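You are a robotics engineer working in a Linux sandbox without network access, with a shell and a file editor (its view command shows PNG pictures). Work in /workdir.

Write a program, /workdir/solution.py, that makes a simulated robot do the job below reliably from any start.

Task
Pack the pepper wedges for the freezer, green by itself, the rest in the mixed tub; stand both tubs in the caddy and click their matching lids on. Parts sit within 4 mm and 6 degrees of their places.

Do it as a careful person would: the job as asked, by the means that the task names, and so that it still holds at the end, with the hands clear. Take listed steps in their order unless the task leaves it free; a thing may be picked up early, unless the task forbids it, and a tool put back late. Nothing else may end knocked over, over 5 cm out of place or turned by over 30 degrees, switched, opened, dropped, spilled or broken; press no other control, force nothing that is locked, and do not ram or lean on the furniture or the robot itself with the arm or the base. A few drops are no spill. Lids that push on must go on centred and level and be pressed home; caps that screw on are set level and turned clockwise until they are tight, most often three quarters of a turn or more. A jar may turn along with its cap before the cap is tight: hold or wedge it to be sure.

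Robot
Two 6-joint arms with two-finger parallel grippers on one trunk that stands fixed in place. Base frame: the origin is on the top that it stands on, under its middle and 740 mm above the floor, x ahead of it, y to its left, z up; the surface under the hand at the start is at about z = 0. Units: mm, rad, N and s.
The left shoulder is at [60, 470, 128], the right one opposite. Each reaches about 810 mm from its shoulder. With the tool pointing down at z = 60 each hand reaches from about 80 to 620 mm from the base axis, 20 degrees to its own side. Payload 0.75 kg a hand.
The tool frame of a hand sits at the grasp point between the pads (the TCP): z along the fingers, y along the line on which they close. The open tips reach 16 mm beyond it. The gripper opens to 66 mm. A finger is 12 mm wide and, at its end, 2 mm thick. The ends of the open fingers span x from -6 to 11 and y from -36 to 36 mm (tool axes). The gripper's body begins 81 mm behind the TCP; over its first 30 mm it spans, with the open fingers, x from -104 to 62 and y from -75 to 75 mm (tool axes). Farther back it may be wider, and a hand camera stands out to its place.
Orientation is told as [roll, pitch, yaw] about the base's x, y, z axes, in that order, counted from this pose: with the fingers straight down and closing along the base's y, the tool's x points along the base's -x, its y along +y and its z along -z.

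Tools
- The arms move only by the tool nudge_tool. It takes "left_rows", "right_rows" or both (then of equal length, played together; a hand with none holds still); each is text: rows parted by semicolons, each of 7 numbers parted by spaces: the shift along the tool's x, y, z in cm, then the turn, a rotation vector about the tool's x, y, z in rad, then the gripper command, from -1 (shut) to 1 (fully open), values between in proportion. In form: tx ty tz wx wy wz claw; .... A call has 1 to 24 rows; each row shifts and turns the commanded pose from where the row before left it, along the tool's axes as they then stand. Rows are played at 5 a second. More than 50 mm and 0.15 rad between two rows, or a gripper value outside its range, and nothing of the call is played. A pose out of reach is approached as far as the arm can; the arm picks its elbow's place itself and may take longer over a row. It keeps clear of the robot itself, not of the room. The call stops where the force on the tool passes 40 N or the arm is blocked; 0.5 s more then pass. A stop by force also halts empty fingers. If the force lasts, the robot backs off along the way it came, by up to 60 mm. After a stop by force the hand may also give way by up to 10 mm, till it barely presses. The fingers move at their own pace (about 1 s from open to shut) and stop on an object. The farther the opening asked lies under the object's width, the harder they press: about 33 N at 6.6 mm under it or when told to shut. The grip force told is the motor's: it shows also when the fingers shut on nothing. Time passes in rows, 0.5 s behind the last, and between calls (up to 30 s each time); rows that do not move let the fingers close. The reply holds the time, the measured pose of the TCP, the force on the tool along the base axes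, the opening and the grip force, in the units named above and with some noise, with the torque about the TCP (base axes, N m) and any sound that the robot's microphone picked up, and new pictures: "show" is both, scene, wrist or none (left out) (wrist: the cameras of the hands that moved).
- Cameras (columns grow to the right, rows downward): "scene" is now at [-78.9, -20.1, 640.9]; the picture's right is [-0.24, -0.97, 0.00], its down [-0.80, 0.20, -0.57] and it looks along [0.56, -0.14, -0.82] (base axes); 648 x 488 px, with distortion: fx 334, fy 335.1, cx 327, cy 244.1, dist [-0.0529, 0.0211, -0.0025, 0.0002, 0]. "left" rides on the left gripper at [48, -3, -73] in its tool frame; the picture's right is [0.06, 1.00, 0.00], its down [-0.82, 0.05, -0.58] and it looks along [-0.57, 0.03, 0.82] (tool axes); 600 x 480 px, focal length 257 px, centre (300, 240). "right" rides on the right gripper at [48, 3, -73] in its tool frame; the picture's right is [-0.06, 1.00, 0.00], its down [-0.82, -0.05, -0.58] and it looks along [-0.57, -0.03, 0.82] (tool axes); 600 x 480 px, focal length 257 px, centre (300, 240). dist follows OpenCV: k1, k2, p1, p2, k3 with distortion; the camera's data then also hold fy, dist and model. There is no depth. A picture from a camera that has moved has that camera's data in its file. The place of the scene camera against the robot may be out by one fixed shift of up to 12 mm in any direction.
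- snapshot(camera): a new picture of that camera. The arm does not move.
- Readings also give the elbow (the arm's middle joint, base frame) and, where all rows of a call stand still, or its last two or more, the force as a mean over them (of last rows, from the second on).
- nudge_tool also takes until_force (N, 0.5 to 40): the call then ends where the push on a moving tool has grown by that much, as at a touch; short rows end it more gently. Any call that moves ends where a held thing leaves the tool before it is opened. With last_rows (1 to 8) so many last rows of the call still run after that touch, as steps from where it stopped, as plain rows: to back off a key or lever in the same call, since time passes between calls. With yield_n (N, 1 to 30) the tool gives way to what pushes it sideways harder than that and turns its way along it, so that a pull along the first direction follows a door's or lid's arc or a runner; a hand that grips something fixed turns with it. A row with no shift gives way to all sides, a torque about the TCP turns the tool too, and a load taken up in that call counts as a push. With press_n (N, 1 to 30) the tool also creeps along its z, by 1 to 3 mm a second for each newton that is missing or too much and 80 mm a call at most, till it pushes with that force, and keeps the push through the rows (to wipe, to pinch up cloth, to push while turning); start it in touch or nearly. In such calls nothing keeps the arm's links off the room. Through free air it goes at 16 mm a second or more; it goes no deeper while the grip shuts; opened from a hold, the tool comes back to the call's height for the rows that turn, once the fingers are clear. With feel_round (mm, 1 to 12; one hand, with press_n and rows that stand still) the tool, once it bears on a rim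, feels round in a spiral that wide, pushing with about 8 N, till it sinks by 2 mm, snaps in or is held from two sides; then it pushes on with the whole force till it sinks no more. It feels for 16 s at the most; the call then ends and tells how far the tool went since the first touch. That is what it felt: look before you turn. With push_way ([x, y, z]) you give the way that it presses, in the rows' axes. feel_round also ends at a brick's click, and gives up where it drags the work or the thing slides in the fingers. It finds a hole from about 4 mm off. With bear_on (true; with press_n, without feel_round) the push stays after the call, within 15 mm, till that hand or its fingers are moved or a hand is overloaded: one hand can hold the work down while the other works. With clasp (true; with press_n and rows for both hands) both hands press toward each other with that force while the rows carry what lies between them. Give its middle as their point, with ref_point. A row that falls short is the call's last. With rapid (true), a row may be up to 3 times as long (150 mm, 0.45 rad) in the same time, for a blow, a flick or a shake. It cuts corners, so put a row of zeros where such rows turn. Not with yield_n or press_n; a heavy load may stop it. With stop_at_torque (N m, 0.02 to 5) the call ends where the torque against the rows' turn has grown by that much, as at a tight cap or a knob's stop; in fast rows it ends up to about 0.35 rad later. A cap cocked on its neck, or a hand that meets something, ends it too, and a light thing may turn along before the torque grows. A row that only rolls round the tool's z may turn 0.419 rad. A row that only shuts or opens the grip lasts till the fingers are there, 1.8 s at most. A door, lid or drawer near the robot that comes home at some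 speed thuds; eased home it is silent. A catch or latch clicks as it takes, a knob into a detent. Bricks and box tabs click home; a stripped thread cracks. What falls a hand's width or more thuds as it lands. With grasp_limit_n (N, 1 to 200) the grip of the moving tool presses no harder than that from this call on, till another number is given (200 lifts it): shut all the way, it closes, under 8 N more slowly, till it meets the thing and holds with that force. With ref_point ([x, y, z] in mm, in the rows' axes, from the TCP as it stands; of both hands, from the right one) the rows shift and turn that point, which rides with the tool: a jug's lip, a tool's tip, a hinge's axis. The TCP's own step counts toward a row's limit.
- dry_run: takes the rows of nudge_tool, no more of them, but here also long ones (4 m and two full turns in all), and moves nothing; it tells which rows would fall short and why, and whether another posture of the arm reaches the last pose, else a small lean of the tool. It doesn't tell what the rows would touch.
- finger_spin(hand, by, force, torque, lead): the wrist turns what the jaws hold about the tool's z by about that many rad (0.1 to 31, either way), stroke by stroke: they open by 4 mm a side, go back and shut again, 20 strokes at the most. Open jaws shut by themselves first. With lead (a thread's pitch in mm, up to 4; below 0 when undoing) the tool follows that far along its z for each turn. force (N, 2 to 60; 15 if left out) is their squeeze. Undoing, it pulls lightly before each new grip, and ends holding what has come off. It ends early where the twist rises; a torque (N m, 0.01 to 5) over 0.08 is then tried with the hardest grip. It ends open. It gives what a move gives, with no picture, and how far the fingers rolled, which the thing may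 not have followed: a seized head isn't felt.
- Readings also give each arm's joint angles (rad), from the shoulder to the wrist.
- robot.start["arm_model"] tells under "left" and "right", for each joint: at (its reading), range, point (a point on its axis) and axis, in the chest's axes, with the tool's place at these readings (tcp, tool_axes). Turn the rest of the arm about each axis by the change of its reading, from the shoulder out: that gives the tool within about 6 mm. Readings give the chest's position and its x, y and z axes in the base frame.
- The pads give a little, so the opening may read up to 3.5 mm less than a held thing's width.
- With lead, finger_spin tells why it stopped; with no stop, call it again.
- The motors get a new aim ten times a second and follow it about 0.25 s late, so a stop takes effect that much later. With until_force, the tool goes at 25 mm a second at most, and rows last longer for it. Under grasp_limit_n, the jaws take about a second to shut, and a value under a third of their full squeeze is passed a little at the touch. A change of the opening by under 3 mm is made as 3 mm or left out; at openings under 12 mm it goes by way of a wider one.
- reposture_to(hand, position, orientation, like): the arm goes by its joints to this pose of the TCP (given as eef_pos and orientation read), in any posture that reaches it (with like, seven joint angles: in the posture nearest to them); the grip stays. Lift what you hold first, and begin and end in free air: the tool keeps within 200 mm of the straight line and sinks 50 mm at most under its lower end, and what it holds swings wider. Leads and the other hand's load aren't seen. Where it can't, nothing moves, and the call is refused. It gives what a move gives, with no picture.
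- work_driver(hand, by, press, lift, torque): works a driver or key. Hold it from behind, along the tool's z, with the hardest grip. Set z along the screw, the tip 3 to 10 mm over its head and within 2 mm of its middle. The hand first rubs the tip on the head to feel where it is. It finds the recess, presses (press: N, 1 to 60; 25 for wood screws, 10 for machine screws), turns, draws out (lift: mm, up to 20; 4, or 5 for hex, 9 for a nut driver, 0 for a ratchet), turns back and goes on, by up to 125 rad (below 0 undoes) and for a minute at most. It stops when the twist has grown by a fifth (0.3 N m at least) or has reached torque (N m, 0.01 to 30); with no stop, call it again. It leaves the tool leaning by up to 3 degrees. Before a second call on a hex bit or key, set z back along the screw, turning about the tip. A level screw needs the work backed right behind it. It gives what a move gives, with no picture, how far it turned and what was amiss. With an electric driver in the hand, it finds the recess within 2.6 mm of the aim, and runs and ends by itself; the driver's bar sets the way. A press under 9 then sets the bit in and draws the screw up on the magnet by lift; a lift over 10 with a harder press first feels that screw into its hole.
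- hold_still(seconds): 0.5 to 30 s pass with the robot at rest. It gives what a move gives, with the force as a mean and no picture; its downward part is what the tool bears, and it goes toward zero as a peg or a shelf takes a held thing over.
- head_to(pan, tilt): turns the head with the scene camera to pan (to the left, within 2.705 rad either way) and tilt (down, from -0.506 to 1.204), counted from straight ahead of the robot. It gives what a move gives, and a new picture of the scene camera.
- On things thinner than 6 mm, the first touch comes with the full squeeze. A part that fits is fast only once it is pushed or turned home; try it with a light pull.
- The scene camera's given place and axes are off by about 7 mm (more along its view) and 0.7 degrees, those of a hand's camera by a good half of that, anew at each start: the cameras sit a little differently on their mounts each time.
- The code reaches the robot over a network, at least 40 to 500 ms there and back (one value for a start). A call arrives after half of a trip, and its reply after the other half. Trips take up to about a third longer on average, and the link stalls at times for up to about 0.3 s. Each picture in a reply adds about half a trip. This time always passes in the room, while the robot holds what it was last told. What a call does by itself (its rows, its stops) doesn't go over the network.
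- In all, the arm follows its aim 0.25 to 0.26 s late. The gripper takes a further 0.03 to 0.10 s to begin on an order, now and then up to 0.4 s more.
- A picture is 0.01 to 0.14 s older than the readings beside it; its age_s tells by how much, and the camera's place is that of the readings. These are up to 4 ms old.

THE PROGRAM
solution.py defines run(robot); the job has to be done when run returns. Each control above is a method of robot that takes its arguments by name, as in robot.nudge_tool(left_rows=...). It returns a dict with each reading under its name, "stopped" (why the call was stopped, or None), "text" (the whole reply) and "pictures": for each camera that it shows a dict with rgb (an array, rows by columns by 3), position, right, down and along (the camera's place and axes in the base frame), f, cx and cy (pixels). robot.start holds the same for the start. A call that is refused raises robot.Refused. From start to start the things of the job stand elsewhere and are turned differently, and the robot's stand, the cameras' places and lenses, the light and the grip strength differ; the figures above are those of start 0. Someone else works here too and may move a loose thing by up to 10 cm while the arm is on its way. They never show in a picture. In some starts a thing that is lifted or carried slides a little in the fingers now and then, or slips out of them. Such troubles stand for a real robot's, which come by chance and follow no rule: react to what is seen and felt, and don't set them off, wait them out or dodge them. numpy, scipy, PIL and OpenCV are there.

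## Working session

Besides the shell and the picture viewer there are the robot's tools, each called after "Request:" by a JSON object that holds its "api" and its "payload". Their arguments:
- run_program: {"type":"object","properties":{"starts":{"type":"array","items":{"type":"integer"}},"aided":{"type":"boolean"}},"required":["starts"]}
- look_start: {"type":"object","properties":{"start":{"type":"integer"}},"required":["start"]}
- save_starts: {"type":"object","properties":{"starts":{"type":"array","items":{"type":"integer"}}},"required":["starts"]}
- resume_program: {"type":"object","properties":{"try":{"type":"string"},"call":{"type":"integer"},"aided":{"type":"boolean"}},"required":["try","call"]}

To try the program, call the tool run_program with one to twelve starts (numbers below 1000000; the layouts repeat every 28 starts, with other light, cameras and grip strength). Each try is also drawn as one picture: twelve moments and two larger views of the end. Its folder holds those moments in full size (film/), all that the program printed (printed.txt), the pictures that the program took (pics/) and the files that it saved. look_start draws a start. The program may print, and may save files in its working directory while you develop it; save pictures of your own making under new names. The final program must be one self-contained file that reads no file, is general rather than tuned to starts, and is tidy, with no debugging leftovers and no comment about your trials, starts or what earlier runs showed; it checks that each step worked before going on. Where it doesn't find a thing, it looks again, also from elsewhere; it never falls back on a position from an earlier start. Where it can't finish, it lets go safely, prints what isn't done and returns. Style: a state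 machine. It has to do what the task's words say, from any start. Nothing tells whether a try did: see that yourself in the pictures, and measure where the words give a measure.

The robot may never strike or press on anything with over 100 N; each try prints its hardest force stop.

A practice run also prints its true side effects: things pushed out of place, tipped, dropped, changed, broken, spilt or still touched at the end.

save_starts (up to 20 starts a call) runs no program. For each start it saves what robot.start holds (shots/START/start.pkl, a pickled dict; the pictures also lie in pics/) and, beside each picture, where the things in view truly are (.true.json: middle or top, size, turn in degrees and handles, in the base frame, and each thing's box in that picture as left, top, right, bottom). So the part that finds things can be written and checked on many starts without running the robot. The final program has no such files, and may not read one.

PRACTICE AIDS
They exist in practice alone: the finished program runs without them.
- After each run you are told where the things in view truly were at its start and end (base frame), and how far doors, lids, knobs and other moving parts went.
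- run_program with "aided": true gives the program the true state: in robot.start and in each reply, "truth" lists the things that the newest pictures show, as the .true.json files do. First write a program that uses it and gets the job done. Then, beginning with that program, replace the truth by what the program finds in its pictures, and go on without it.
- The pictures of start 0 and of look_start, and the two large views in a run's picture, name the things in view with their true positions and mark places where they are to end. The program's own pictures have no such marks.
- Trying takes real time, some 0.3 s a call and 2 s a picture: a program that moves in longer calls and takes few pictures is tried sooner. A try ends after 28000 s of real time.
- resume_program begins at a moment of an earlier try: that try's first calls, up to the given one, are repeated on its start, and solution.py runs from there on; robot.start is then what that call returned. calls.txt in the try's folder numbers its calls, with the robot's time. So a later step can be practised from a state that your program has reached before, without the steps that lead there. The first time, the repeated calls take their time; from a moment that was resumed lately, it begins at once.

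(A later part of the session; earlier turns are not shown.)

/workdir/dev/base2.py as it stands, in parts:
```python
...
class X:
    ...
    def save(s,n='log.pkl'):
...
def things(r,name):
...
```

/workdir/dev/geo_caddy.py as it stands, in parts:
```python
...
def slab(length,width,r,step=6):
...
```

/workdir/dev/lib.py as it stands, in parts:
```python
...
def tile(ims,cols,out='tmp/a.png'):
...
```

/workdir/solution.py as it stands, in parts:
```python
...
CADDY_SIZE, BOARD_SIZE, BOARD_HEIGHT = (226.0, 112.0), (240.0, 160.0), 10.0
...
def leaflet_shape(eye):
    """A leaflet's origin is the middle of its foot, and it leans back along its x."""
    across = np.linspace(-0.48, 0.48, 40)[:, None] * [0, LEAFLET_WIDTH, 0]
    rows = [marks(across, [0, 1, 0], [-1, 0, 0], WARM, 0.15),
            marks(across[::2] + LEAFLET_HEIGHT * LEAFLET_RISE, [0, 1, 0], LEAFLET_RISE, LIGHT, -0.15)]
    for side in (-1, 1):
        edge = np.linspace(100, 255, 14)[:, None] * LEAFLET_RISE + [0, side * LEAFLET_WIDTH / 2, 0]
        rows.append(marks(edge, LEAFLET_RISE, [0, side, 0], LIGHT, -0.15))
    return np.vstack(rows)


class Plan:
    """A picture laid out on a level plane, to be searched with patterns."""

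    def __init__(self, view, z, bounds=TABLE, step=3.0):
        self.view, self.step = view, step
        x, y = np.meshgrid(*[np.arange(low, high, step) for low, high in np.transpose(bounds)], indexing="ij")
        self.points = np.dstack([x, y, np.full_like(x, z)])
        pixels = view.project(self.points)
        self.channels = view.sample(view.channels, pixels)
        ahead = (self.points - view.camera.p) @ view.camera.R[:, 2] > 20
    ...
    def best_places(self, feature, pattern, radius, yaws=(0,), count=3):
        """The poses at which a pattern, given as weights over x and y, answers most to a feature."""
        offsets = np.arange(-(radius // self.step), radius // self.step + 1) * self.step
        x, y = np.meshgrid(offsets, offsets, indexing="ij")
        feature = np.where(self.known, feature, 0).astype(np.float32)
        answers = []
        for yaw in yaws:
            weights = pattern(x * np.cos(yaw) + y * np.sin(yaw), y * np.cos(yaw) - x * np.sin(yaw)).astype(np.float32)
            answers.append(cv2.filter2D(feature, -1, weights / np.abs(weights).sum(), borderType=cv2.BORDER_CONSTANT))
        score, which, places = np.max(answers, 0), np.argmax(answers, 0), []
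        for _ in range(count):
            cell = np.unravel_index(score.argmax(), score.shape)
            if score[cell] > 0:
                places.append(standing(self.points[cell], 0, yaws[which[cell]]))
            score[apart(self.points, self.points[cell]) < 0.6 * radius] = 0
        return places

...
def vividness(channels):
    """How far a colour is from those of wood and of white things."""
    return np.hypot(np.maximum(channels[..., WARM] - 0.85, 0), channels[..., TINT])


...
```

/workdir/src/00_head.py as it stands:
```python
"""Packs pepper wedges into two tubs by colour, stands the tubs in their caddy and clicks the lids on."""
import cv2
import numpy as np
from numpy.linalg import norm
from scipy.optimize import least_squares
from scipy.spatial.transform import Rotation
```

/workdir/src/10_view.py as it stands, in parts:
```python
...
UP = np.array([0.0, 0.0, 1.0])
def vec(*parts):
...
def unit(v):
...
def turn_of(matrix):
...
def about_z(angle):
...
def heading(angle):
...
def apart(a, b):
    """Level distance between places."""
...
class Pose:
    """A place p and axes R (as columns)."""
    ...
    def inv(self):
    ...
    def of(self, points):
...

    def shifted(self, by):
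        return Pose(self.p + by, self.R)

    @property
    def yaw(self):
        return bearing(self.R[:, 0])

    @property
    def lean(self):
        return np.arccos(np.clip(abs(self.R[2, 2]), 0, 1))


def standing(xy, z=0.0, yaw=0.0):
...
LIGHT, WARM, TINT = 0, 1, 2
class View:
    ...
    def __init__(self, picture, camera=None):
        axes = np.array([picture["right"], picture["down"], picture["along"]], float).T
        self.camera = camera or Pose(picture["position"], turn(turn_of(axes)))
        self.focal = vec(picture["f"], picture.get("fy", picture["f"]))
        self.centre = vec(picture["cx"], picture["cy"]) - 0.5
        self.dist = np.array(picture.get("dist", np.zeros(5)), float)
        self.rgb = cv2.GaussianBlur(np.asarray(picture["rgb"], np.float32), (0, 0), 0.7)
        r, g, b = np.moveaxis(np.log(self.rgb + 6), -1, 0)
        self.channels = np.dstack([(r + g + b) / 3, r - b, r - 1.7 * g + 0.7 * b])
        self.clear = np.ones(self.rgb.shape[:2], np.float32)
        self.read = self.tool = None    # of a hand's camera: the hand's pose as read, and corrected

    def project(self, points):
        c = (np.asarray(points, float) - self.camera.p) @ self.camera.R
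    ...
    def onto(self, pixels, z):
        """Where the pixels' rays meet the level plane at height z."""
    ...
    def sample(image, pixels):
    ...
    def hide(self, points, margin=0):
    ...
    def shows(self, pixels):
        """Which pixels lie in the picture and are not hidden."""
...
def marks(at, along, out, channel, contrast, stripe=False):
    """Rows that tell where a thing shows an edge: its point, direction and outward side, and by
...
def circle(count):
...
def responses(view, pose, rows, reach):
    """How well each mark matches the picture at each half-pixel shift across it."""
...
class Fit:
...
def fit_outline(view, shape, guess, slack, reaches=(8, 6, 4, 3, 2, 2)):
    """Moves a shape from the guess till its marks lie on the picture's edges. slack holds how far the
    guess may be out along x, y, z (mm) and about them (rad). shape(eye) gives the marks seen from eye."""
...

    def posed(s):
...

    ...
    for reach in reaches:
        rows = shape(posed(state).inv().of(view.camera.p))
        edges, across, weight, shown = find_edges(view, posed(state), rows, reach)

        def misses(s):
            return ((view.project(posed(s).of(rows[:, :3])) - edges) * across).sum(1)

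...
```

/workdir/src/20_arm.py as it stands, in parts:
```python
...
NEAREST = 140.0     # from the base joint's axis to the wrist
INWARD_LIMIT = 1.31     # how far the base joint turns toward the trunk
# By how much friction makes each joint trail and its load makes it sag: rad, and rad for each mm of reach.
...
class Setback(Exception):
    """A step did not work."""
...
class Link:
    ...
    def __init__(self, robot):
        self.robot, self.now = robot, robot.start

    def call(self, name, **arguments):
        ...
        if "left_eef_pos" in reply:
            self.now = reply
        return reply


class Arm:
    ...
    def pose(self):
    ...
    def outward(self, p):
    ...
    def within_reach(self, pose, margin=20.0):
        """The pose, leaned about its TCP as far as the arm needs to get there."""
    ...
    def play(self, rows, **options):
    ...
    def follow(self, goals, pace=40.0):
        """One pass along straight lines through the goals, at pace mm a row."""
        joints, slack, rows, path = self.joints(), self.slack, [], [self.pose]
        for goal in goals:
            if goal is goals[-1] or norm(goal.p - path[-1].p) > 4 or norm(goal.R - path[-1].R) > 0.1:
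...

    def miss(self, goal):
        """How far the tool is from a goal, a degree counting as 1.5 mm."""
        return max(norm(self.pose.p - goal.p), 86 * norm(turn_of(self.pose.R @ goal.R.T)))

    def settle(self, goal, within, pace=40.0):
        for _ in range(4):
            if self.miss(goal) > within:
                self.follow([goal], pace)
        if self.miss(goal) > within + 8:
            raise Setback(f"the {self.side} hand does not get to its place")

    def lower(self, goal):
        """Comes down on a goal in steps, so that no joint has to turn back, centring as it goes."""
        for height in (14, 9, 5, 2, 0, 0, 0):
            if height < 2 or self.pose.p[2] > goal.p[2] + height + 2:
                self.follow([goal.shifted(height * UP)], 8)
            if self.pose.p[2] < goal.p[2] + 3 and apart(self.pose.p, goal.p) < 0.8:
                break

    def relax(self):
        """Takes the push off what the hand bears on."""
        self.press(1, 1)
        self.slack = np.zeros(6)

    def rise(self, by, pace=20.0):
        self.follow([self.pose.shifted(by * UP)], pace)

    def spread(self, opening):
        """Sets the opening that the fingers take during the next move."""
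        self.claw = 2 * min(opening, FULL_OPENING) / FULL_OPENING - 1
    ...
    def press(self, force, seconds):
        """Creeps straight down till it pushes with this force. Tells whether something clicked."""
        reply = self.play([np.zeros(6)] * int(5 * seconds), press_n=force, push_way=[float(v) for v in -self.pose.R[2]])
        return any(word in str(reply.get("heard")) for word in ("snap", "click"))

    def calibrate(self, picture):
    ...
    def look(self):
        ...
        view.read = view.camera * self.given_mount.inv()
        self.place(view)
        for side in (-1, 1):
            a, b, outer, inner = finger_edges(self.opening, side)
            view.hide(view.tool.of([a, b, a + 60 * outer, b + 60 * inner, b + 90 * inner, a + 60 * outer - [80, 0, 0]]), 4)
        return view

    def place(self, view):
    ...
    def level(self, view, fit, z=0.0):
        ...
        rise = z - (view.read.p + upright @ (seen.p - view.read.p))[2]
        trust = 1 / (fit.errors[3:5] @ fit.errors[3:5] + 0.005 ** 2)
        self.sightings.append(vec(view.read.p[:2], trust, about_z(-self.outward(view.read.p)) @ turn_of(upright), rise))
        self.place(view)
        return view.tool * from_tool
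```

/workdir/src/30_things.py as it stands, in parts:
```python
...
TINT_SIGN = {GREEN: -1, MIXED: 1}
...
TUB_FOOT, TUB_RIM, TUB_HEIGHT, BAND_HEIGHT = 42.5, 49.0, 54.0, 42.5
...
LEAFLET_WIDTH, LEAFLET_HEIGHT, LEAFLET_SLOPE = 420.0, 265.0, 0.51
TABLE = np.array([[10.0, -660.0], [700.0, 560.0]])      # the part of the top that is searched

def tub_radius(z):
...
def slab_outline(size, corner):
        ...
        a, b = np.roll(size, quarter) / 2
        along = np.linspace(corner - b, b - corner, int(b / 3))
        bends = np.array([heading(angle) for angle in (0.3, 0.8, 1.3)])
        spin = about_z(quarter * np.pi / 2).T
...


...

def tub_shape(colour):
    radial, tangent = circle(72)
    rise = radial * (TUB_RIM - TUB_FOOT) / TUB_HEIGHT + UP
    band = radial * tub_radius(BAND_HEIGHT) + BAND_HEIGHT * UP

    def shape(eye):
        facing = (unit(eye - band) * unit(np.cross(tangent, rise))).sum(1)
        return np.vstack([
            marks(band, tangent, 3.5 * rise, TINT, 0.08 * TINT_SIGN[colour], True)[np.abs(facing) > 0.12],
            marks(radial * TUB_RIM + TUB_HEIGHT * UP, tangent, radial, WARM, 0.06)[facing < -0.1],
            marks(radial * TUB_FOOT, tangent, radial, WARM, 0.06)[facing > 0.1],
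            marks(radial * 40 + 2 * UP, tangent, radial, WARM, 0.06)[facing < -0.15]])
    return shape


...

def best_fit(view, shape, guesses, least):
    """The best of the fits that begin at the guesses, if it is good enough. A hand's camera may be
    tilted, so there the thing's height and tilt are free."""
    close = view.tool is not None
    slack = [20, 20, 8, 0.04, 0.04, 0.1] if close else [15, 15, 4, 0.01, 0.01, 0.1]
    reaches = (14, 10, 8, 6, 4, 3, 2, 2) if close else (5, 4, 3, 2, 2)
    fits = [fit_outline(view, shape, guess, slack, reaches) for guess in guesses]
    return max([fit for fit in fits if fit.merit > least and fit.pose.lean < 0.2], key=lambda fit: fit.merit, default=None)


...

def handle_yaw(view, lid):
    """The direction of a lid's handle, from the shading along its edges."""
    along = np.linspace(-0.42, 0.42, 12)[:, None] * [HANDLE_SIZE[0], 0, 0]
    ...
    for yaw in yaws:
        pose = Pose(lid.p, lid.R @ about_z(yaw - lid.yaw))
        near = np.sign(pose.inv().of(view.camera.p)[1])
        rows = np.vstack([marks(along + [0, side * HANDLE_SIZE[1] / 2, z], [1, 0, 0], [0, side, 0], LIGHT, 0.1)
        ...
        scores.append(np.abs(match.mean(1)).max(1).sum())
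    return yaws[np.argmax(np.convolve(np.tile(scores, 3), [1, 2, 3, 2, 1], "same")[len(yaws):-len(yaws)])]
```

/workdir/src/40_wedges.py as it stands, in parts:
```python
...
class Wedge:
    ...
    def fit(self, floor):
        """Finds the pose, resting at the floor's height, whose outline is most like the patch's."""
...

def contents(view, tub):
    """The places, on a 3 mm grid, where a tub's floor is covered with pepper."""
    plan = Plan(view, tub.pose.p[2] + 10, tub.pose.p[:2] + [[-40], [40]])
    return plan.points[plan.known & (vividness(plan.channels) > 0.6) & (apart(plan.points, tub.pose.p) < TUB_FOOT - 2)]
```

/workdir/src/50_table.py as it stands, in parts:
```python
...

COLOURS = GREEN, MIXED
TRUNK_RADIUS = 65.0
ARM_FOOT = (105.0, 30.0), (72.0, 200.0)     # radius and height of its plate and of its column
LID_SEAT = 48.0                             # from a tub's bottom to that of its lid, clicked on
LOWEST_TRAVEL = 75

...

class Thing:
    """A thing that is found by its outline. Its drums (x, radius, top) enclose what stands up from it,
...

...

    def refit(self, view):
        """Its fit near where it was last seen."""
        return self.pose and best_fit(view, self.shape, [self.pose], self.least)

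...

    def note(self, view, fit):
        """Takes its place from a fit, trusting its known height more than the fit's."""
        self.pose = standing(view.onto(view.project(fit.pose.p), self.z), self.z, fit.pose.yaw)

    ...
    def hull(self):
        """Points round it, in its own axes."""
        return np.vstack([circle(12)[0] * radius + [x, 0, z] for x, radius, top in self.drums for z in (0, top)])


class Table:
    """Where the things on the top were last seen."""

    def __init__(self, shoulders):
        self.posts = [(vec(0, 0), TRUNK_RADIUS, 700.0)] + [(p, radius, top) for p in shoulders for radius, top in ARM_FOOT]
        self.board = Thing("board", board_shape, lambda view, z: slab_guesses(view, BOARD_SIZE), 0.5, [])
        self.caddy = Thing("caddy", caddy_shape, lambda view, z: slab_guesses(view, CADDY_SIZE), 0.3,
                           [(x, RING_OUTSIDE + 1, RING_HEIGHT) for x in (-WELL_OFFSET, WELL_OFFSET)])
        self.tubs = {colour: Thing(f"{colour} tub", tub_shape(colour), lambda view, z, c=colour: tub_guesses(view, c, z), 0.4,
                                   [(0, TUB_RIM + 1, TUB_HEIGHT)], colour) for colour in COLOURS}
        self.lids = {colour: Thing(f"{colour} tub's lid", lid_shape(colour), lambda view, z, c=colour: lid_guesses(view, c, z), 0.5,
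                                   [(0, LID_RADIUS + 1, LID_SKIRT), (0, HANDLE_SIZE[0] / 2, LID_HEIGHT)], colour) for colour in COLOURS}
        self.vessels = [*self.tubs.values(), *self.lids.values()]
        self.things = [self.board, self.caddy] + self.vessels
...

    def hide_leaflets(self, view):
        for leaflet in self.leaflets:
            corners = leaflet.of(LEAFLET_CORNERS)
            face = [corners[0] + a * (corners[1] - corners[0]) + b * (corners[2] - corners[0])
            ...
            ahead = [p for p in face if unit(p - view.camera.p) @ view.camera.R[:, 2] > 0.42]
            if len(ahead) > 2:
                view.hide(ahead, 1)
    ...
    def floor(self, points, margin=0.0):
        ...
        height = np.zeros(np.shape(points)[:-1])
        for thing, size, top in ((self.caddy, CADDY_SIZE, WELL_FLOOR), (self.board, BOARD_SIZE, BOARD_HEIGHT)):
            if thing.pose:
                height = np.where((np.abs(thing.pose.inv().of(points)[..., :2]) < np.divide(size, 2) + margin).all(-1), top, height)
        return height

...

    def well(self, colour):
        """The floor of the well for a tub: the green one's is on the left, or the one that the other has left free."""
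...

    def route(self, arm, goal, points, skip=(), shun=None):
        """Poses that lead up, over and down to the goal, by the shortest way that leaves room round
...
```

```bash
cd /workdir; cp -r src /workdir/tmp/src_v1; python3 - <<'EOF'
import re
def sub(path,old,new,count=1):
    s=open(path).read(); assert s.count(old)>=1,(path,old); open(path,'w').write(s.replace(old,new,count))
sub('src/00_head.py','import cv2\n','import copy\n\nimport cv2\n')
v='src/10_view.py'
sub(v,'''    def shifted(self, by):
        return Pose(self.p + by, self.R)
''','''    def shifted(self, by):
        return Pose(self.p + by, self.R)

    def spun(self, angle):
        """Turned about its own z."""
        return Pose(self.p, self.R @ about_z(angle))

    def upright(self, height):
        """Set upright about the point at this height on its z."""
        return Pose(self.of(height * UP) - height * UP, about_z(self.yaw))
''')
sub(v,'''        self.read = self.tool = None    # of a hand's camera: the hand's pose as read, and corrected
''','''        self.read = self.tool = None    # of a hand's camera: the hand's pose as read, and corrected
        self.doubt = 4, 0.01            # how far the camera's height and tilt may be out
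''')
sub(v,'''        rows = shape(posed(state).inv().of(view.camera.p))
''','''        rows = shape(posed(state).inv().of(view.camera.p))
        if reach > 4 and (rows[:, 9] != LIGHT).sum() > len(rows) / 6:
            rows = rows[rows[:, 9] != LIGHT]        # from afar, shading misleads
''')
a='src/20_arm.py'
sub(a,'''        self.robot, self.now = robot, robot.start
''','''        self.robot, self.now, self.clicked = robot, robot.start, False
''')
sub(a,'''            self.now = reply
        return reply
''','''            self.now = reply
        self.clicked |= any(word in str(reply.get("heard")) for word in ("snap", "click"))
        return reply
''')
sub(a,'''        joints, slack, rows, path = self.joints(), self.slack, [], [self.pose]
''','''        if goals[-1].lean > MOST_LEAN or self.within_reach(goals[-1], -2).lean > MOST_LEAN:
            raise Setback(f"a place is out of the {self.side} hand's reach")
        joints, slack, rows, path = self.joints(), self.slack, [], [self.pose]
''')
sub(a,'''INWARD_LIMIT = 1.31''','''MOST_LEAN = 0.85
INWARD_LIMIT = 1.31''')
sub(a,'''    def miss(self, goal):
        """How far the tool is from a goal, a degree counting as 1.5 mm."""
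        return max(norm(self.pose.p - goal.p), 86 * norm(turn_of(self.pose.R @ goal.R.T)))

    def settle(self, goal, within, pace=40.0):
        for _ in range(4):
            if self.miss(goal) > within:
                self.follow([goal], pace)
        if self.miss(goal) > within + 8:
            raise Setback(f"the {self.side} hand does not get to its place")

    def lower(self, goal):
        """Comes down on a goal in steps, so that no joint has to turn back, centring as it goes."""
        for height in (14, 9, 5, 2, 0, 0, 0):
            if height < 2 or self.pose.p[2] > goal.p[2] + height + 2:
                self.follow([goal.shifted(height * UP)], 8)
            if self.pose.p[2] < goal.p[2] + 3 and apart(self.pose.p, goal.p) < 0.8:
                break
''','''    def miss(self, goal):
        """How far the tool is from a goal, a degree counting as 1.5 mm and the way along the fingers as a third."""
        return max(norm(goal.inv().of(self.pose.p) * [1, 1, 1 / 3]), 86 * norm(turn_of(self.pose.R @ goal.R.T)))

    def settle(self, goal, within, pace=20.0):
        """Moves till the tool is this close to a goal. It does not turn back for having come a little too far."""
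        for _ in range(5):
            beyond = np.clip(goal.inv().of(self.pose.p)[2], 0, 3 * within - 1)
            if self.miss(goal) > within:
                self.follow([goal * Pose([0, 0, beyond])], pace)
        if self.miss(goal) > within + 6:
            raise Setback(f"the {self.side} hand does not get to its place")

    def lower(self, goal):
        """Comes down on a goal in steps, so that no joint has to turn back, centring as it goes."""
        for height in (14, 9, 5, 2, 0, 0, 0):
            if height < 2 or self.pose.p[2] > goal.p[2] + height + 2:
                self.follow([goal.shifted(height * UP)], 8)
            if self.pose.p[2] < goal.p[2] + 3 and apart(self.pose.p, goal.p) < 0.8:
                break

    def land(self, goal):
        """Goes the last stretch along the fingers, stopping short first so as not to overshoot."""
        self.follow([goal * Pose([0, 0, -4])], 12)
        if norm(self.pose.p - goal.p) > 2:
            self.follow([goal], 8)
        if goal.inv().of(self.pose.p)[2] < -6:
            raise Setback(f"the {self.side} hand has come down on something")
''')
sub(a,'''        """Creeps straight down till it pushes with this force. Tells whether something clicked."""
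        reply = self.play([np.zeros(6)] * int(5 * seconds), press_n=force, push_way=[float(v) for v in -self.pose.R[2]])
        return any(word in str(reply.get("heard")) for word in ("snap", "click"))
''','''        """Creeps straight down till it pushes with this force."""
        self.play([np.zeros(6)] * int(5 * seconds), press_n=force, push_way=[float(v) for v in -self.pose.R[2]])
''')
sub(a,'''        self.place(view)
        for side in (-1, 1):
''','''        self.place(view)
        known = any(apart(sighting, view.read.p) < 130 for sighting in self.sightings)
        view.doubt = (4, 0.02) if known else (8, 0.04)
        for side in (-1, 1):
''')
sub(a,'''        trust = 1 / (fit.errors[3:5] @ fit.errors[3:5] + 0.005 ** 2)
        self.sightings.append(vec(view.read.p[:2], trust, about_z(-self.outward(view.read.p)) @ turn_of(upright), rise))
        self.place(view)
''','''        if abs(rise) < 14 and norm(turn_of(upright)) < 0.16:
            trust = 1 / (fit.errors[3:5] @ fit.errors[3:5] + 0.005 ** 2)
            self.sightings.append(vec(view.read.p[:2], trust, about_z(-self.outward(view.read.p)) @ turn_of(upright), rise))
            self.place(view)
''')
t='src/30_things.py'
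sub(t,'[700.0, 560.0]','[700.0, 440.0]')
sub(t,'''        along = np.linspace(corner - b, b - corner, int(b / 3))
        bends = np.array([heading(angle) for angle in (0.3, 0.8, 1.3)])''','''        along = np.linspace(corner - b, b - corner, int((b - corner) / 2.2))
        bends = np.array([heading(angle) for angle in np.linspace(0, np.pi / 2, int(corner / 3))[1:-1]])''')
sub(t,'''def tub_shape(colour):
    radial, tangent = circle(72)
    rise = radial * (TUB_RIM - TUB_FOOT) / TUB_HEIGHT + UP
    band = radial * tub_radius(BAND_HEIGHT) + BAND_HEIGHT * UP

    def shape(eye):
        facing = (unit(eye - band) * unit(np.cross(tangent, rise))).sum(1)
        return np.vstack([
            marks(band, tangent, 3.5 * rise, TINT, 0.08 * TINT_SIGN[colour], True)[np.abs(facing) > 0.12],
            marks(radial * TUB_RIM + TUB_HEIGHT * UP, tangent, radial, WARM, 0.06)[facing < -0.1],
            marks(radial * TUB_FOOT, tangent, radial, WARM, 0.06)[facing > 0.1],
            marks(radial * 40 + 2 * UP, tangent, radial, WARM, 0.06)[facing < -0.15]])
    return shape
''','''def tub_shape(colour, on_wood=True):
    """Against the white caddy a clear tub shows only by its coloured band."""
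    radial, tangent = circle(72)
    rise = radial * (TUB_RIM - TUB_FOOT) / TUB_HEIGHT + UP
    middle = radial * tub_radius(BAND_HEIGHT) + BAND_HEIGHT * UP
    band = marks(middle, tangent, 3.5 * rise, TINT, 0.08 * TINT_SIGN[colour], True)

    def shape(eye):
        facing = (unit(eye - middle) * unit(np.cross(tangent, rise))).sum(1)
        return band if not on_wood else np.vstack([
            band[np.abs(facing) > 0.06],
            marks(radial * TUB_RIM + TUB_HEIGHT * UP, tangent, radial, WARM, 0.06)[facing < -0.1],
            marks(radial * TUB_FOOT, tangent, radial, WARM, 0.06)[facing > 0.1],
            marks(radial * 40 + 2 * UP, tangent, radial, WARM, 0.06)[facing < -0.15]])
    return shape
''')
sub(t,'''def best_fit(view, shape, guesses, least):
    """The best of the fits that begin at the guesses, if it is good enough. A hand's camera may be
    tilted, so there the thing's height and tilt are free."""
    close = view.tool is not None
    slack = [20, 20, 8, 0.04, 0.04, 0.1] if close else [15, 15, 4, 0.01, 0.01, 0.1]
    reaches = (14, 10, 8, 6, 4, 3, 2, 2) if close else (5, 4, 3, 2, 2)
    fits = [fit_outline(view, shape, guess, slack, reaches) for guess in guesses]
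    return max([fit for fit in fits if fit.merit > least and fit.pose.lean < 0.2], key=lambda fit: fit.merit, default=None)
''','''def best_fit(view, shape, guesses, least, askew=False):
    """The best of the fits that begin at the guesses, if it is good enough."""
    height, tilt = (20, 0.3) if askew else view.doubt
    reaches = (5, 4, 3, 2, 2) if view.tool is None else (14, 10, 8, 6, 4, 3, 2, 2)
    fits = [fit_outline(view, shape, guess, [20, 20, height, tilt, tilt, 0.1], reaches) for guess in guesses]
    return max([fit for fit in fits if fit.merit > least and fit.pose.lean < 0.15 + 2 * tilt], key=lambda fit: fit.merit, default=None)
''')
sub(t,'''        pose = Pose(lid.p, lid.R @ about_z(yaw - lid.yaw))
''','''        pose = lid.spun(yaw)
''')
sub(t,'''def handle_yaw(view, lid):
    """The direction of a lid's handle, from the shading along its edges."""''','''def along_handle(view, lid):
    """A lid's pose turned till its x runs along its handle, going by the shading along the handle's edges."""''')
sub(t,'''    return yaws[np.argmax(np.convolve(np.tile(scores, 3), [1, 2, 3, 2, 1], "same")[len(yaws):-len(yaws)])]''',
'''    return lid.spun(yaws[np.argmax(np.convolve(np.tile(scores, 3), [1, 2, 3, 2, 1], "same")[len(yaws):-len(yaws)])])''')
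EOF
grep -n "slab_outline" -A12 src/30_things.py | head -16
```

```text
18:def slab_outline(size, corner):
19-    """Points and outward normals round a rectangle with rounded corners."""
20-    points, normals = [], []
21-    for quarter in range(4):
22-        a, b = np.roll(size, quarter) / 2
23-        along = np.linspace(corner - b, b - corner, int((b - corner) / 2.2))
24-        bends = np.array([heading(angle) for angle in np.linspace(0, np.pi / 2, int(corner / 3))[1:-1]])
25-        spin = about_z(quarter * np.pi / 2).T
26-        points += [np.c_[np.full_like(along, a), along, 0 * along] @ spin, (vec(a - corner, b - corner, 0) + corner * bends) @ spin]
27-        normals += [np.tile(spin[0], (len(along), 1)), bends @ spin]
28-    return np.vstack(points), np.vstack(normals)
29-
30-
--
37:CADDY_OUTLINE, BOARD_OUTLINE = slab_outline(CADDY_SIZE, 29), slab_outline(BOARD_SIZE, 12)
38-
```

View /workdir/start0/pics/000_scene.png

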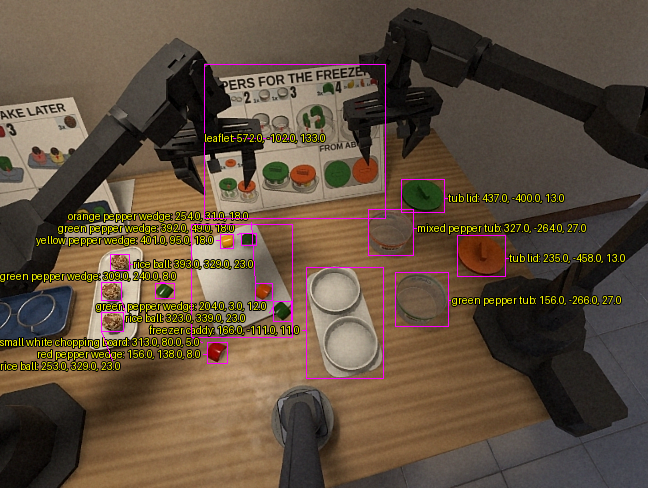

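```bash
cd /workdir; ls tmp | head -50; python3 - <<'EOF'
from PIL import Image
im=Image.open('runs/015_start0/pics/'+sorted(f for f in __import__('os').listdir('runs/015_start0/pics') if f.endswith('scene.png'))[1])
im.crop((200,20,460,190)).resize((1560,1020),Image.LANCZOS).save('tmp/b.png')
EOF
```

```text
a.png
b.png
leaf.png
sheet0.png
sheet12.png
sheet18.png
sheet24.png
sheet6.png
src_v1
```

View /workdir/tmp/b.png

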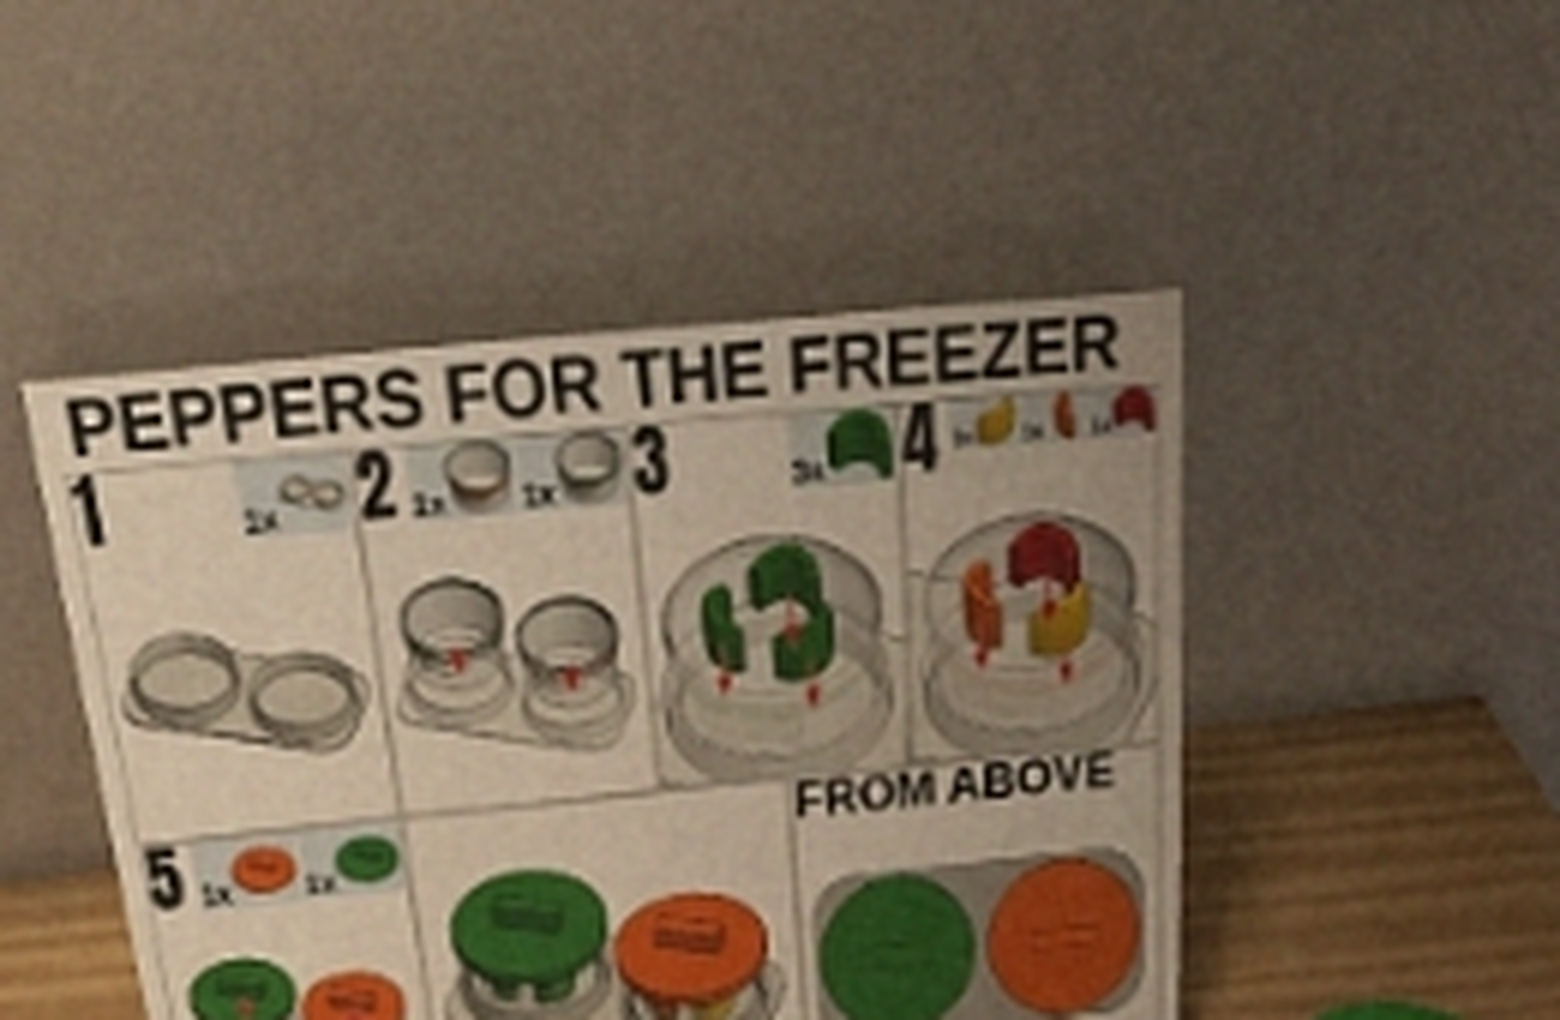

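```bash
cd /workdir; cat > src/30_things.py <<'EOF'

# ----------------------------------------------------------------------------- searching pictures

GREEN, MIXED = COLOURS = "green", "mixed"
TABLE = np.array([[10.0, -660.0], [700.0, 440.0]])      # the part of the top that is searched


def vividness(channels):
    """How far a colour is from those of wood and of white things."""
    return np.hypot(np.maximum(channels[..., WARM] - 0.85, 0), channels[..., TINT])


def greenness(channels):
    return -channels[..., TINT] - 0.7 * channels[..., WARM]


def widened(mask):
    return cv2.dilate(mask.astype(np.uint8), np.ones((3, 3))) > 0


class Plan:
    """A picture laid out on a level plane, to be searched with patterns."""

    def __init__(self, view, z, bounds=TABLE, step=3.0):
        self.step = step
        x, y = np.meshgrid(*[np.arange(low, high, step) for low, high in np.transpose(bounds)], indexing="ij")
        self.points = np.dstack([x, y, np.full_like(x, z)])
        pixels = view.project(self.points)
        self.channels = view.sample(view.channels, pixels)
        ahead = (self.points - view.camera.p) @ view.camera.R[:, 2] > 20
        self.known = view.shows(pixels) & ahead & (view.sample(view.rgb, pixels).max(-1) > 24)

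    def best_places(self, feature, pattern, radius, yaws=(0,), count=3):
        """The poses at which a pattern, given as weights over x and y, answers most to a feature."""
        offsets = np.arange(-(radius // self.step), radius // self.step + 1) * self.step
        x, y = np.meshgrid(offsets, offsets, indexing="ij")
        feature = np.where(self.known, feature, 0).astype(np.float32)
        answers = []
        for yaw in yaws:
            weights = pattern(x * np.cos(yaw) + y * np.sin(yaw), y * np.cos(yaw) - x * np.sin(yaw)).astype(np.float32)
            answers.append(cv2.filter2D(feature, -1, weights / np.abs(weights).sum(), borderType=cv2.BORDER_CONSTANT))
        score, which, places = np.max(answers, 0), np.argmax(answers, 0), []
        for _ in range(count):
            cell = np.unravel_index(score.argmax(), score.shape)
            if score[cell] > 0:
                places.append(standing(self.points[cell], 0, yaws[which[cell]]))
            score[apart(self.points, self.points[cell]) < 0.6 * radius] = 0
        return places

    @property
    def whiteness(self):
        warmth = self.channels[..., WARM]
        return np.where((warmth > -0.15) & (vividness(self.channels) < 0.5), np.clip((0.45 - warmth) / 0.2, -1, 1), -0.5)


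def best_fit(view, shape, guesses, least, askew=False):
    """The best of the fits that begin at the guesses, if it is good enough."""
    height, tilt = (20, 0.3) if askew else view.doubt
    reaches = (5, 4, 3, 2, 2) if view.tool is None else (14, 10, 8, 6, 4, 3, 2, 2)
    fits = [fit_outline(view, shape, guess, [20, 20, height, tilt, tilt, 0.1], reaches) for guess in guesses]
    return max([fit for fit in fits if fit.merit > least and fit.pose.lean < 0.15 + 2 * tilt], key=lambda fit: fit.merit, default=None)


# ----------------------------------------------------------------------------- board, caddy, tubs, lids, leaflets

WELL_OFFSET, WELL_FLOOR, RING_INSIDE, RING_OUTSIDE, RING_HEIGHT = 57.0, 4.0, 47.3, 50.7, 22.0
TUB_FOOT, TUB_RIM, TUB_HEIGHT, BAND_HEIGHT = 42.5, 49.0, 54.0, 42.5
LID_RADIUS, LID_SKIRT, LID_HEIGHT, HANDLE_LENGTH, HANDLE_WIDTH = 53.0, 10.0, 26.0, 44.0, 13.0
LID_SEAT = 48.0         # from a tub's bottom to that of its lid, clicked on
LEAFLET_WIDTH, LEAFLET_HEIGHT, LEAFLET_SLOPE = 420.0, 265.0, 0.51
FARTHEST_SHIFT = 220.0  # how far from its last place a thing is looked for


class Thing:
    """A thing that is found by its outline. Each kind has shape(eye) for its marks, guesses(view, z) for
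    where it might be, and the least merit of a true fit. Its drums (x, radius, top) enclose what stands
    up from it, and middle is the height at which its outline pins it down best."""
    name, least, drums, middle = "", 0.5, (), 0.0

    def __init__(self):
        self.pose, self.z = None, 0.0       # where it was last seen, and the height at which it stands
        self.base, self.riders = None, []   # what it has been put in or on, and what has been put on it
        self.askew = False                  # whether it may lie at any height and tilt, as after a fall

    def exposed(self, view):
        return view

    def refit(self, view):
        """Its fit near where it was last seen."""
        return self.pose and best_fit(self.exposed(view), self.shape, [self.pose], self.least, self.askew)

    def find(self, view):
        """Its fit wherever it may have got to."""
        view, heights = self.exposed(view), (0, RING_HEIGHT, TUB_HEIGHT) if self.askew else [self.z]
        guesses = [guess.shifted(z * UP) for z in heights for guess in self.guesses(view, z)]
        if self.pose:
            guesses = [self.pose] + [guess for guess in guesses if apart(guess.p, self.pose.p) < FARTHEST_SHIFT]
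        return best_fit(view, self.shape, guesses, self.least, self.askew)

    def note(self, view, fit):
        """Takes its place from a fit, trusting its known height more than the fit's."""
        place = view.onto(view.project(fit.pose.of(self.middle * UP)), self.z + self.middle)
        self.move_to(fit.pose if self.askew else standing(place, self.z, fit.pose.yaw))

    def move_to(self, pose):
        """Its riders go along. Each kind looks the same after half a turn, so the nearer way round is taken."""
        if self.pose:
            pose = pose.spun(np.pi * (pose.R[:, 0] @ self.pose.R[:, 0] < 0))
            for rider in self.riders:
                rider.move_to(standing((pose * self.pose.inv()).of(rider.pose.p), rider.pose.p[2], rider.pose.yaw))
        self.pose = pose

    def put(self, pose, base=None):
        """Notes that it now stands at a pose, on its base if it has got there."""
        if self.base:
            self.base.riders.remove(self)
        if base:
            base.riders.append(self)
        self.pose, self.z, self.base, self.askew = pose, pose.p[2], base, False

    def lose(self, pose):
        """Notes that it is only known to be somewhere near a pose."""
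        self.put(standing(pose.p))
        self.askew = True

    @property
    def hull(self):
        """Points round it, in its own axes."""
        return np.vstack([circle(16)[0] * radius + [x, 0, z] for x, radius, top in self.drums for z in (0, top)])


class Slab(Thing):
    """A white plate with rounded corners."""
    size, corner, height = (0.0, 0.0), 0.0, 0.0

    def __init__(self):
        super().__init__()
        points, normals = [], []
        bends = np.array([heading(angle) for angle in np.linspace(0, np.pi / 2, int(self.corner / 3))[1:-1]])
        for quarter in range(4):
            (a, b), spin = np.roll(self.size, quarter) / 2 - self.corner, about_z(quarter * np.pi / 2).T
            side = [[a + self.corner, y, 0] for y in np.linspace(-b, b, int(b / 2.2))]
            points += [side @ spin, (vec(a, b, 0) + self.corner * bends) @ spin]
            normals += [np.tile(spin[0], (len(side), 1)), bends @ spin]
        self.points, self.normals = np.vstack(points), np.vstack(normals)

    def shape(self, eye):
        averted = ((eye - self.points) * self.normals).sum(1) < 0
        return marks(self.points + self.height * averted[:, None] * UP, np.cross(UP, self.normals), self.normals, WARM, 0.2)

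    def guesses(self, view, z):
        def pattern(x, y):
            out = np.maximum(np.abs(x) - self.size[0] / 2, np.abs(y) - self.size[1] / 2)
            return np.where(out < 0, np.where(out > -15, 1, 0.15), -1.0 * (out < 15))

        plan = Plan(view, z + 6, step=5)
        return plan.best_places(plan.whiteness, pattern, 160, np.arange(0, np.pi, 0.1), 4)

    def exposed(self, view):
        """The view less what lies on the slab."""
        view = copy.copy(view)
        view.clear = np.where(widened(vividness(view.channels) > 0.45), 0, view.clear)
        for rider in self.riders:
            view.hide(rider.pose.of(rider.hull))
        return view

    def holds(self, points, margin=0.0):
        return (np.abs(self.pose.inv().of(points)[..., :2]) < np.divide(self.size, 2) + margin).all(-1)


class Board(Slab):
    name, size, corner, height = "board", (240.0, 160.0), 12.0, 10.0


class Caddy(Slab):
    name, size, corner, height, least = "caddy", (226.0, 112.0), 29.0, WELL_FLOOR, 0.3
    drums = [(x, RING_OUTSIDE + 1, RING_HEIGHT) for x in (-WELL_OFFSET, WELL_OFFSET)]

    def shape(self, eye):
        plate, (radial, tangent) = super().shape(eye), circle(48)
        past_rings = eye + (plate[:, :3] - eye) * (1 - RING_HEIGHT / eye[2])
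        rows = [plate[apart(np.abs(past_rings), [WELL_OFFSET, 0]) > RING_OUTSIDE + 3]]
        for side in (-1, 1):
            top = vec(side * WELL_OFFSET, 0, RING_HEIGHT)
            far = (unit(eye - top - RING_INSIDE * radial) * radial).sum(1) < -0.3
            rows += [marks(top + RING_OUTSIDE * radial, tangent, radial, LIGHT, -0.12),
                     marks(top + RING_INSIDE * radial, tangent, radial, LIGHT, 0.12),
                     marks(top + RING_INSIDE * radial + (WELL_FLOOR - RING_HEIGHT) * UP, tangent, radial, LIGHT, -0.1)[far]]
        return np.vstack(rows)

    @property
    def wells(self):
        return self.pose.of([[x, 0, WELL_FLOOR] for x in (-WELL_OFFSET, WELL_OFFSET)])

    def well(self, colour):
        """The floor of the well for a tub: the one that is still free, or else the left one for the green tub."""
        if self.riders:
            return max(self.wells, key=lambda well: apart(well, self.riders[0].pose.p))
        return (max if colour == GREEN else min)(self.wells, key=lambda well: well[1] + 0.2 * well[0])


def tub_radius(z):
    return TUB_FOOT + (TUB_RIM - TUB_FOOT) * z / TUB_HEIGHT


class Tub(Thing):
    """A clear tub. Off the bare wood it shows only by its coloured band."""
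    least, drums, middle = 0.33, [(0, TUB_RIM + 1, TUB_HEIGHT)], BAND_HEIGHT

    def __init__(self, colour):
        super().__init__()
        self.name, self.colour, self.tint = f"{colour} tub", colour, -1 if colour == GREEN else 1

    def shape(self, eye):
        radial, tangent = circle(72)
        rise = radial * (TUB_RIM - TUB_FOOT) / TUB_HEIGHT + UP
        middle = radial * tub_radius(BAND_HEIGHT) + BAND_HEIGHT * UP
        band = marks(middle, tangent, 3.5 * rise, TINT, 0.08 * self.tint, True)
        facing = (unit(eye - middle) * unit(np.cross(tangent, rise))).sum(1)
        return band if self.z or self.askew else np.vstack([
            band[np.abs(facing) > 0.06],
            marks(radial * TUB_RIM + TUB_HEIGHT * UP, tangent, radial, WARM, 0.06)[facing < -0.1],
            marks(radial * TUB_FOOT, tangent, radial, WARM, 0.06)[facing > 0.1],
            marks(radial * 40 + 2 * UP, tangent, radial, WARM, 0.06)[facing < -0.15]])

    def guesses(self, view, z):
        def pattern(x, y):
            off = (np.hypot(x, y) - tub_radius(BAND_HEIGHT)) / 4
            return (1 - off ** 2) * np.exp(-off ** 2 / 2)

        plan = Plan(view, z + BAND_HEIGHT)
        plan.known &= ~widened(vividness(plan.channels) > 0.7)
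        tint = plan.channels[..., TINT] - np.median(plan.channels[..., TINT][plan.known])
        return plan.best_places(np.clip(tint * self.tint, -0.15, 0.15), pattern, 63, count=4)

    def contents(self, view):
        """The places, on a 3 mm grid, where its floor is covered with pepper."""
        plan = Plan(view, self.pose.p[2] + 10, self.pose.p[:2] + [[-40], [40]])
        return plan.points[plan.known & (vividness(plan.channels) > 0.6) & (apart(plan.points, self.pose.p) < TUB_FOOT - 2)]


class Lid(Thing):
    drums, middle = [(0, LID_RADIUS + 1, LID_SKIRT), (0, HANDLE_LENGTH / 2, LID_HEIGHT)], LID_SKIRT / 2

    def __init__(self, colour):
        super().__init__()
        self.name, self.colour = f"{colour} tub's lid", colour

    def shape(self, eye):
        radial, tangent = circle(72)
        averted = ((eye - radial * LID_RADIUS) * radial).sum(1) < 0
        channel, contrast = (TINT, 0.3) if self.colour == GREEN else (WARM, -0.3)
        return marks(radial * LID_RADIUS + LID_SKIRT * averted[:, None] * UP, tangent, radial, channel, contrast)

    def coloured(self, channels):
        return (vividness(channels) > 0.4) & ((greenness(channels) > 0.1) == (self.colour == GREEN))

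    def guesses(self, view, z):
        def pattern(x, y):
            return np.where(np.hypot(x, y) < LID_RADIUS, 1, -1.0 * (np.hypot(x, y) < LID_RADIUS + 15))

        plan = Plan(view, z + LID_SKIRT * 0.7)
        return plan.best_places(self.coloured(plan.channels), pattern, 70, count=2)

    def fills_place(self, view):
        """Whether its colour shows all over where its top should be."""
        pixels = view.project(self.pose.of(38 * circle(24)[0] + LID_SKIRT * UP))
        return (self.coloured(view.sample(view.channels, pixels)) | ~view.shows(pixels)).mean() > 0.7

    def align(self, view):
        """Turns its pose till x runs along the handle, going by the shading along the handle's edges."""
        along = np.linspace(-0.42, 0.42, 12)[:, None] * [HANDLE_LENGTH, 0, 0]
        poses, scores = [self.pose.spun(yaw) for yaw in np.radians(np.arange(0, 180, 3))], []
        for pose in poses:
            near = np.sign(pose.inv().of(view.camera.p)[1])
            rows = np.vstack([marks(along + [0, side * HANDLE_WIDTH / 2, z], [1, 0, 0], [0, side, 0], LIGHT, 0.1)
                              for side, z in ((-1, LID_HEIGHT), (1, LID_HEIGHT), (near, LID_SKIRT))])
            match = np.tanh(responses(view, pose, rows, 3)[3] / 2).reshape(3, len(along), -1)
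            scores.append(np.abs(match.mean(1)).max(1).sum())
        self.pose = poses[np.argmax(np.convolve(np.tile(scores, 3), [1, 2, 3, 2, 1], "same")[len(poses):-len(poses)])]


LEAFLET_RISE = vec(LEAFLET_SLOPE, 0, 1)
LEAFLET_FACE = np.array([LEAFLET_RISE * z * LEAFLET_HEIGHT + [0, y * LEAFLET_WIDTH, 0]
                         for z in np.linspace(0.04, 1, 10) for y in np.linspace(-0.5, 0.5, 15)])


def leaflet_shape(eye):
    """A leaflet's origin is the middle of its foot, and it leans back along its x."""
    across = np.linspace(-0.48, 0.48, 40)[:, None] * [0, LEAFLET_WIDTH, 0]
    rows = [marks(across, [0, 1, 0], [-1, 0, 0], WARM, 0.15),
            marks(across[::2] + LEAFLET_HEIGHT * LEAFLET_RISE, [0, 1, 0], LEAFLET_RISE, LIGHT, -0.15)]
    for side in (-1, 1):
        edge = np.linspace(100, 255, 14)[:, None] * LEAFLET_RISE + [0, side * LEAFLET_WIDTH / 2, 0]
        rows.append(marks(edge, LEAFLET_RISE, [0, side, 0], LIGHT, -0.15))
    return np.vstack(rows)


def find_leaflets(view):
    def pattern(x, y):
        beside = np.abs(y) - LEAFLET_WIDTH / 2
        return np.where((x > 0) & (beside < 0), 1.0 * (x < 25), -1.0 * ((np.abs(x) < 25) & (beside < 25)))

    plan, found = Plan(view, 0, [[330, -700], [720, 900]], 5), []
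    for guess in plan.best_places(plan.whiteness, pattern, 240, np.arange(-0.6, 0.61, 0.05), 5):
        fit = best_fit(view, leaflet_shape, [guess * Pose([0, y, 0]) for y in (-60, -40, -20, 0, 20, 40, 60)], 0.45)
        if fit and all(apart(fit.pose.p, other.p) > 300 for other in found):
            found.append(fit.pose)
    return found

EOF
python3 - <<'EOF'
def sub(path,old,new,count=1):
    s=open(path).read(); assert s.count(old)>=1,(path,old); open(path,'w').write(s.replace(old,new,count))
s=open('/workdir/src/40_wedges.py').read(); open('/workdir/src/40_wedges.py','w').write(s[:s.index('\n\ndef contents')])
sub('/workdir/src/10_view.py','if reach > 4 and','if reach > 5 and')
t='/workdir/src/50_table.py'
s=open(t).read()
s=s[:s.index('class Thing:')]+s[s.index('class Table:'):]
s=s[:s.index('        self.board = Thing(')]+'''        self.board, self.caddy = Board(), Caddy()
        self.tubs, self.lids = ({colour: kind(colour) for colour in COLOURS} for kind in (Tub, Lid))
'''+s[s.index('        self.vessels = ['):]
s=s[:s.index('            corners = leaflet.of(')]+'''            face = leaflet.of(LEAFLET_FACE)
            ahead = face[unit(face - view.camera.p) @ view.camera.R[:, 2] > 0.42]
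'''+s[s.index('            if len(ahead) > 2:'):]
s=s[:s.index('    def well(self')]+s[s.index('    def route(self'):]
open(t,'w').write(s)
sub(t,'COLOURS = GREEN, MIXED\n','')
sub(t,"LID_SEAT = 48.0                             # from a tub's bottom to that of its lid, clicked on\n",'')
sub(t,'''        for thing, size, top in ((self.caddy, CADDY_SIZE, WELL_FLOOR), (self.board, BOARD_SIZE, BOARD_HEIGHT)):
            if thing.pose:
                height = np.where((np.abs(thing.pose.inv().of(points)[..., :2]) < np.divide(size, 2) + margin).all(-1), top, height)
''','''        for slab in (self.caddy, self.board):
            if slab.pose:
                height = np.where(slab.holds(points, margin), slab.height, height)
''')
EOF
cat src/50_table.py | sed -n '1,75p'
```

```text
# ----------------------------------------------------------------------------- the table

TRUNK_RADIUS = 65.0
ARM_FOOT = (105.0, 30.0), (72.0, 200.0)     # radius and height of its plate and of its column
LOWEST_TRAVEL = 75


def hand_points(opening):
    """Points on the outside of a hand, in its own axes."""
    fingers = [[x + spread * k, side * (opening / 2 + 2 + 0.47 * k), TIP - k]
               for x, spread in ((8, 0.19), (-2, -0.345)) for side in (-1, 1) for k in (0, 16, 32, 50, 70)]
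    body = [[x, y, z] for x in np.linspace(-104, 62, 5) for y in np.linspace(-75, 75, 5) for z in (-81, -130)]
    return np.array(fingers + body + [[70, 0, -58]], float)


def drum_gap(points, centre, radius, top):
    side, above = apart(points, centre) - radius, points[..., 2] - top
    return np.hypot(np.maximum(side, 0), np.maximum(above, 0)) + np.minimum(np.maximum(side, above), 0)


def leaflet_gap(points):
    x, y, z = np.moveaxis(points, -1, 0)
    return np.max([(LEAFLET_SLOPE * z - x) / norm(LEAFLET_RISE), np.abs(y) - LEAFLET_WIDTH / 2, z - LEAFLET_HEIGHT, x - 200], 0)


class Table:
    """Where the things on the top were last seen."""

    def __init__(self, shoulders):
        self.posts = [(vec(0, 0), TRUNK_RADIUS, 700.0)] + [(p, radius, top) for p in shoulders for radius, top in ARM_FOOT]
        self.board, self.caddy = Board(), Caddy()
        self.tubs, self.lids = ({colour: kind(colour) for colour in COLOURS} for kind in (Tub, Lid))
        self.vessels = [*self.tubs.values(), *self.lids.values()]
        self.things = [self.board, self.caddy] + self.vessels
        self.leaflets, self.wedges = [], []

    def hide_leaflets(self, view):
        for leaflet in self.leaflets:
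            face = leaflet.of(LEAFLET_FACE)
            ahead = face[unit(face - view.camera.p) @ view.camera.R[:, 2] > 0.42]
            if len(ahead) > 2:
                view.hide(ahead, 1)

    def loose_wedges(self, view):
        """The wedges in a picture that lie outside the tubs."""
        vessels = [thing for thing in self.vessels if thing.pose]
        if view.tool is None:
            for thing in vessels:
                view.hide(thing.pose.of(thing.hull), 1)
        return [wedge for wedge in find_wedges(view) if all(apart(wedge.p, thing.pose.p) > 45 for thing in vessels)
                and all(leaflet_gap(leaflet.inv().of(wedge.p)) > -10 for leaflet in self.leaflets)]

    def lies_on_top(self, view, wedge):
        """Whether a patch has wood, the board or the caddy round it, as a printed picture has not."""
        ring = wedge.p * [1, 1, 0] + 36 * circle(24)[0]
        channels = view.sample(view.channels, view.project(ring))
        return ((channels[:, WARM] > 0.45) & (vividness(channels) < 0.3) | (self.floor(ring) > 0)).mean() > 0.3

    def floor(self, points, margin=0.0):
        """The height of the board, the caddy's plate or the top under the points."""
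        height = np.zeros(np.shape(points)[:-1])
        for slab in (self.caddy, self.board):
            if slab.pose:
                height = np.where(slab.holds(points, margin), slab.height, height)
        return height

    def room(self, points, skip=()):
        """How far each point is from the nearest thing that stands up from the top."""
        drums = self.posts + [(wedge.p, 16, wedge.p[2] + 10) for wedge in self.wedges if wedge not in skip]
        drums += [(thing.pose.of([x, 0, 0]), radius, thing.pose.p[2] + top)
                  for thing in self.things if thing.pose and thing not in skip for x, radius, top in thing.drums]
        return np.min([drum_gap(points, *drum) for drum in drums] + [leaflet_gap(L.inv().of(points)) - 8 for L in self.leaflets], 0)
```

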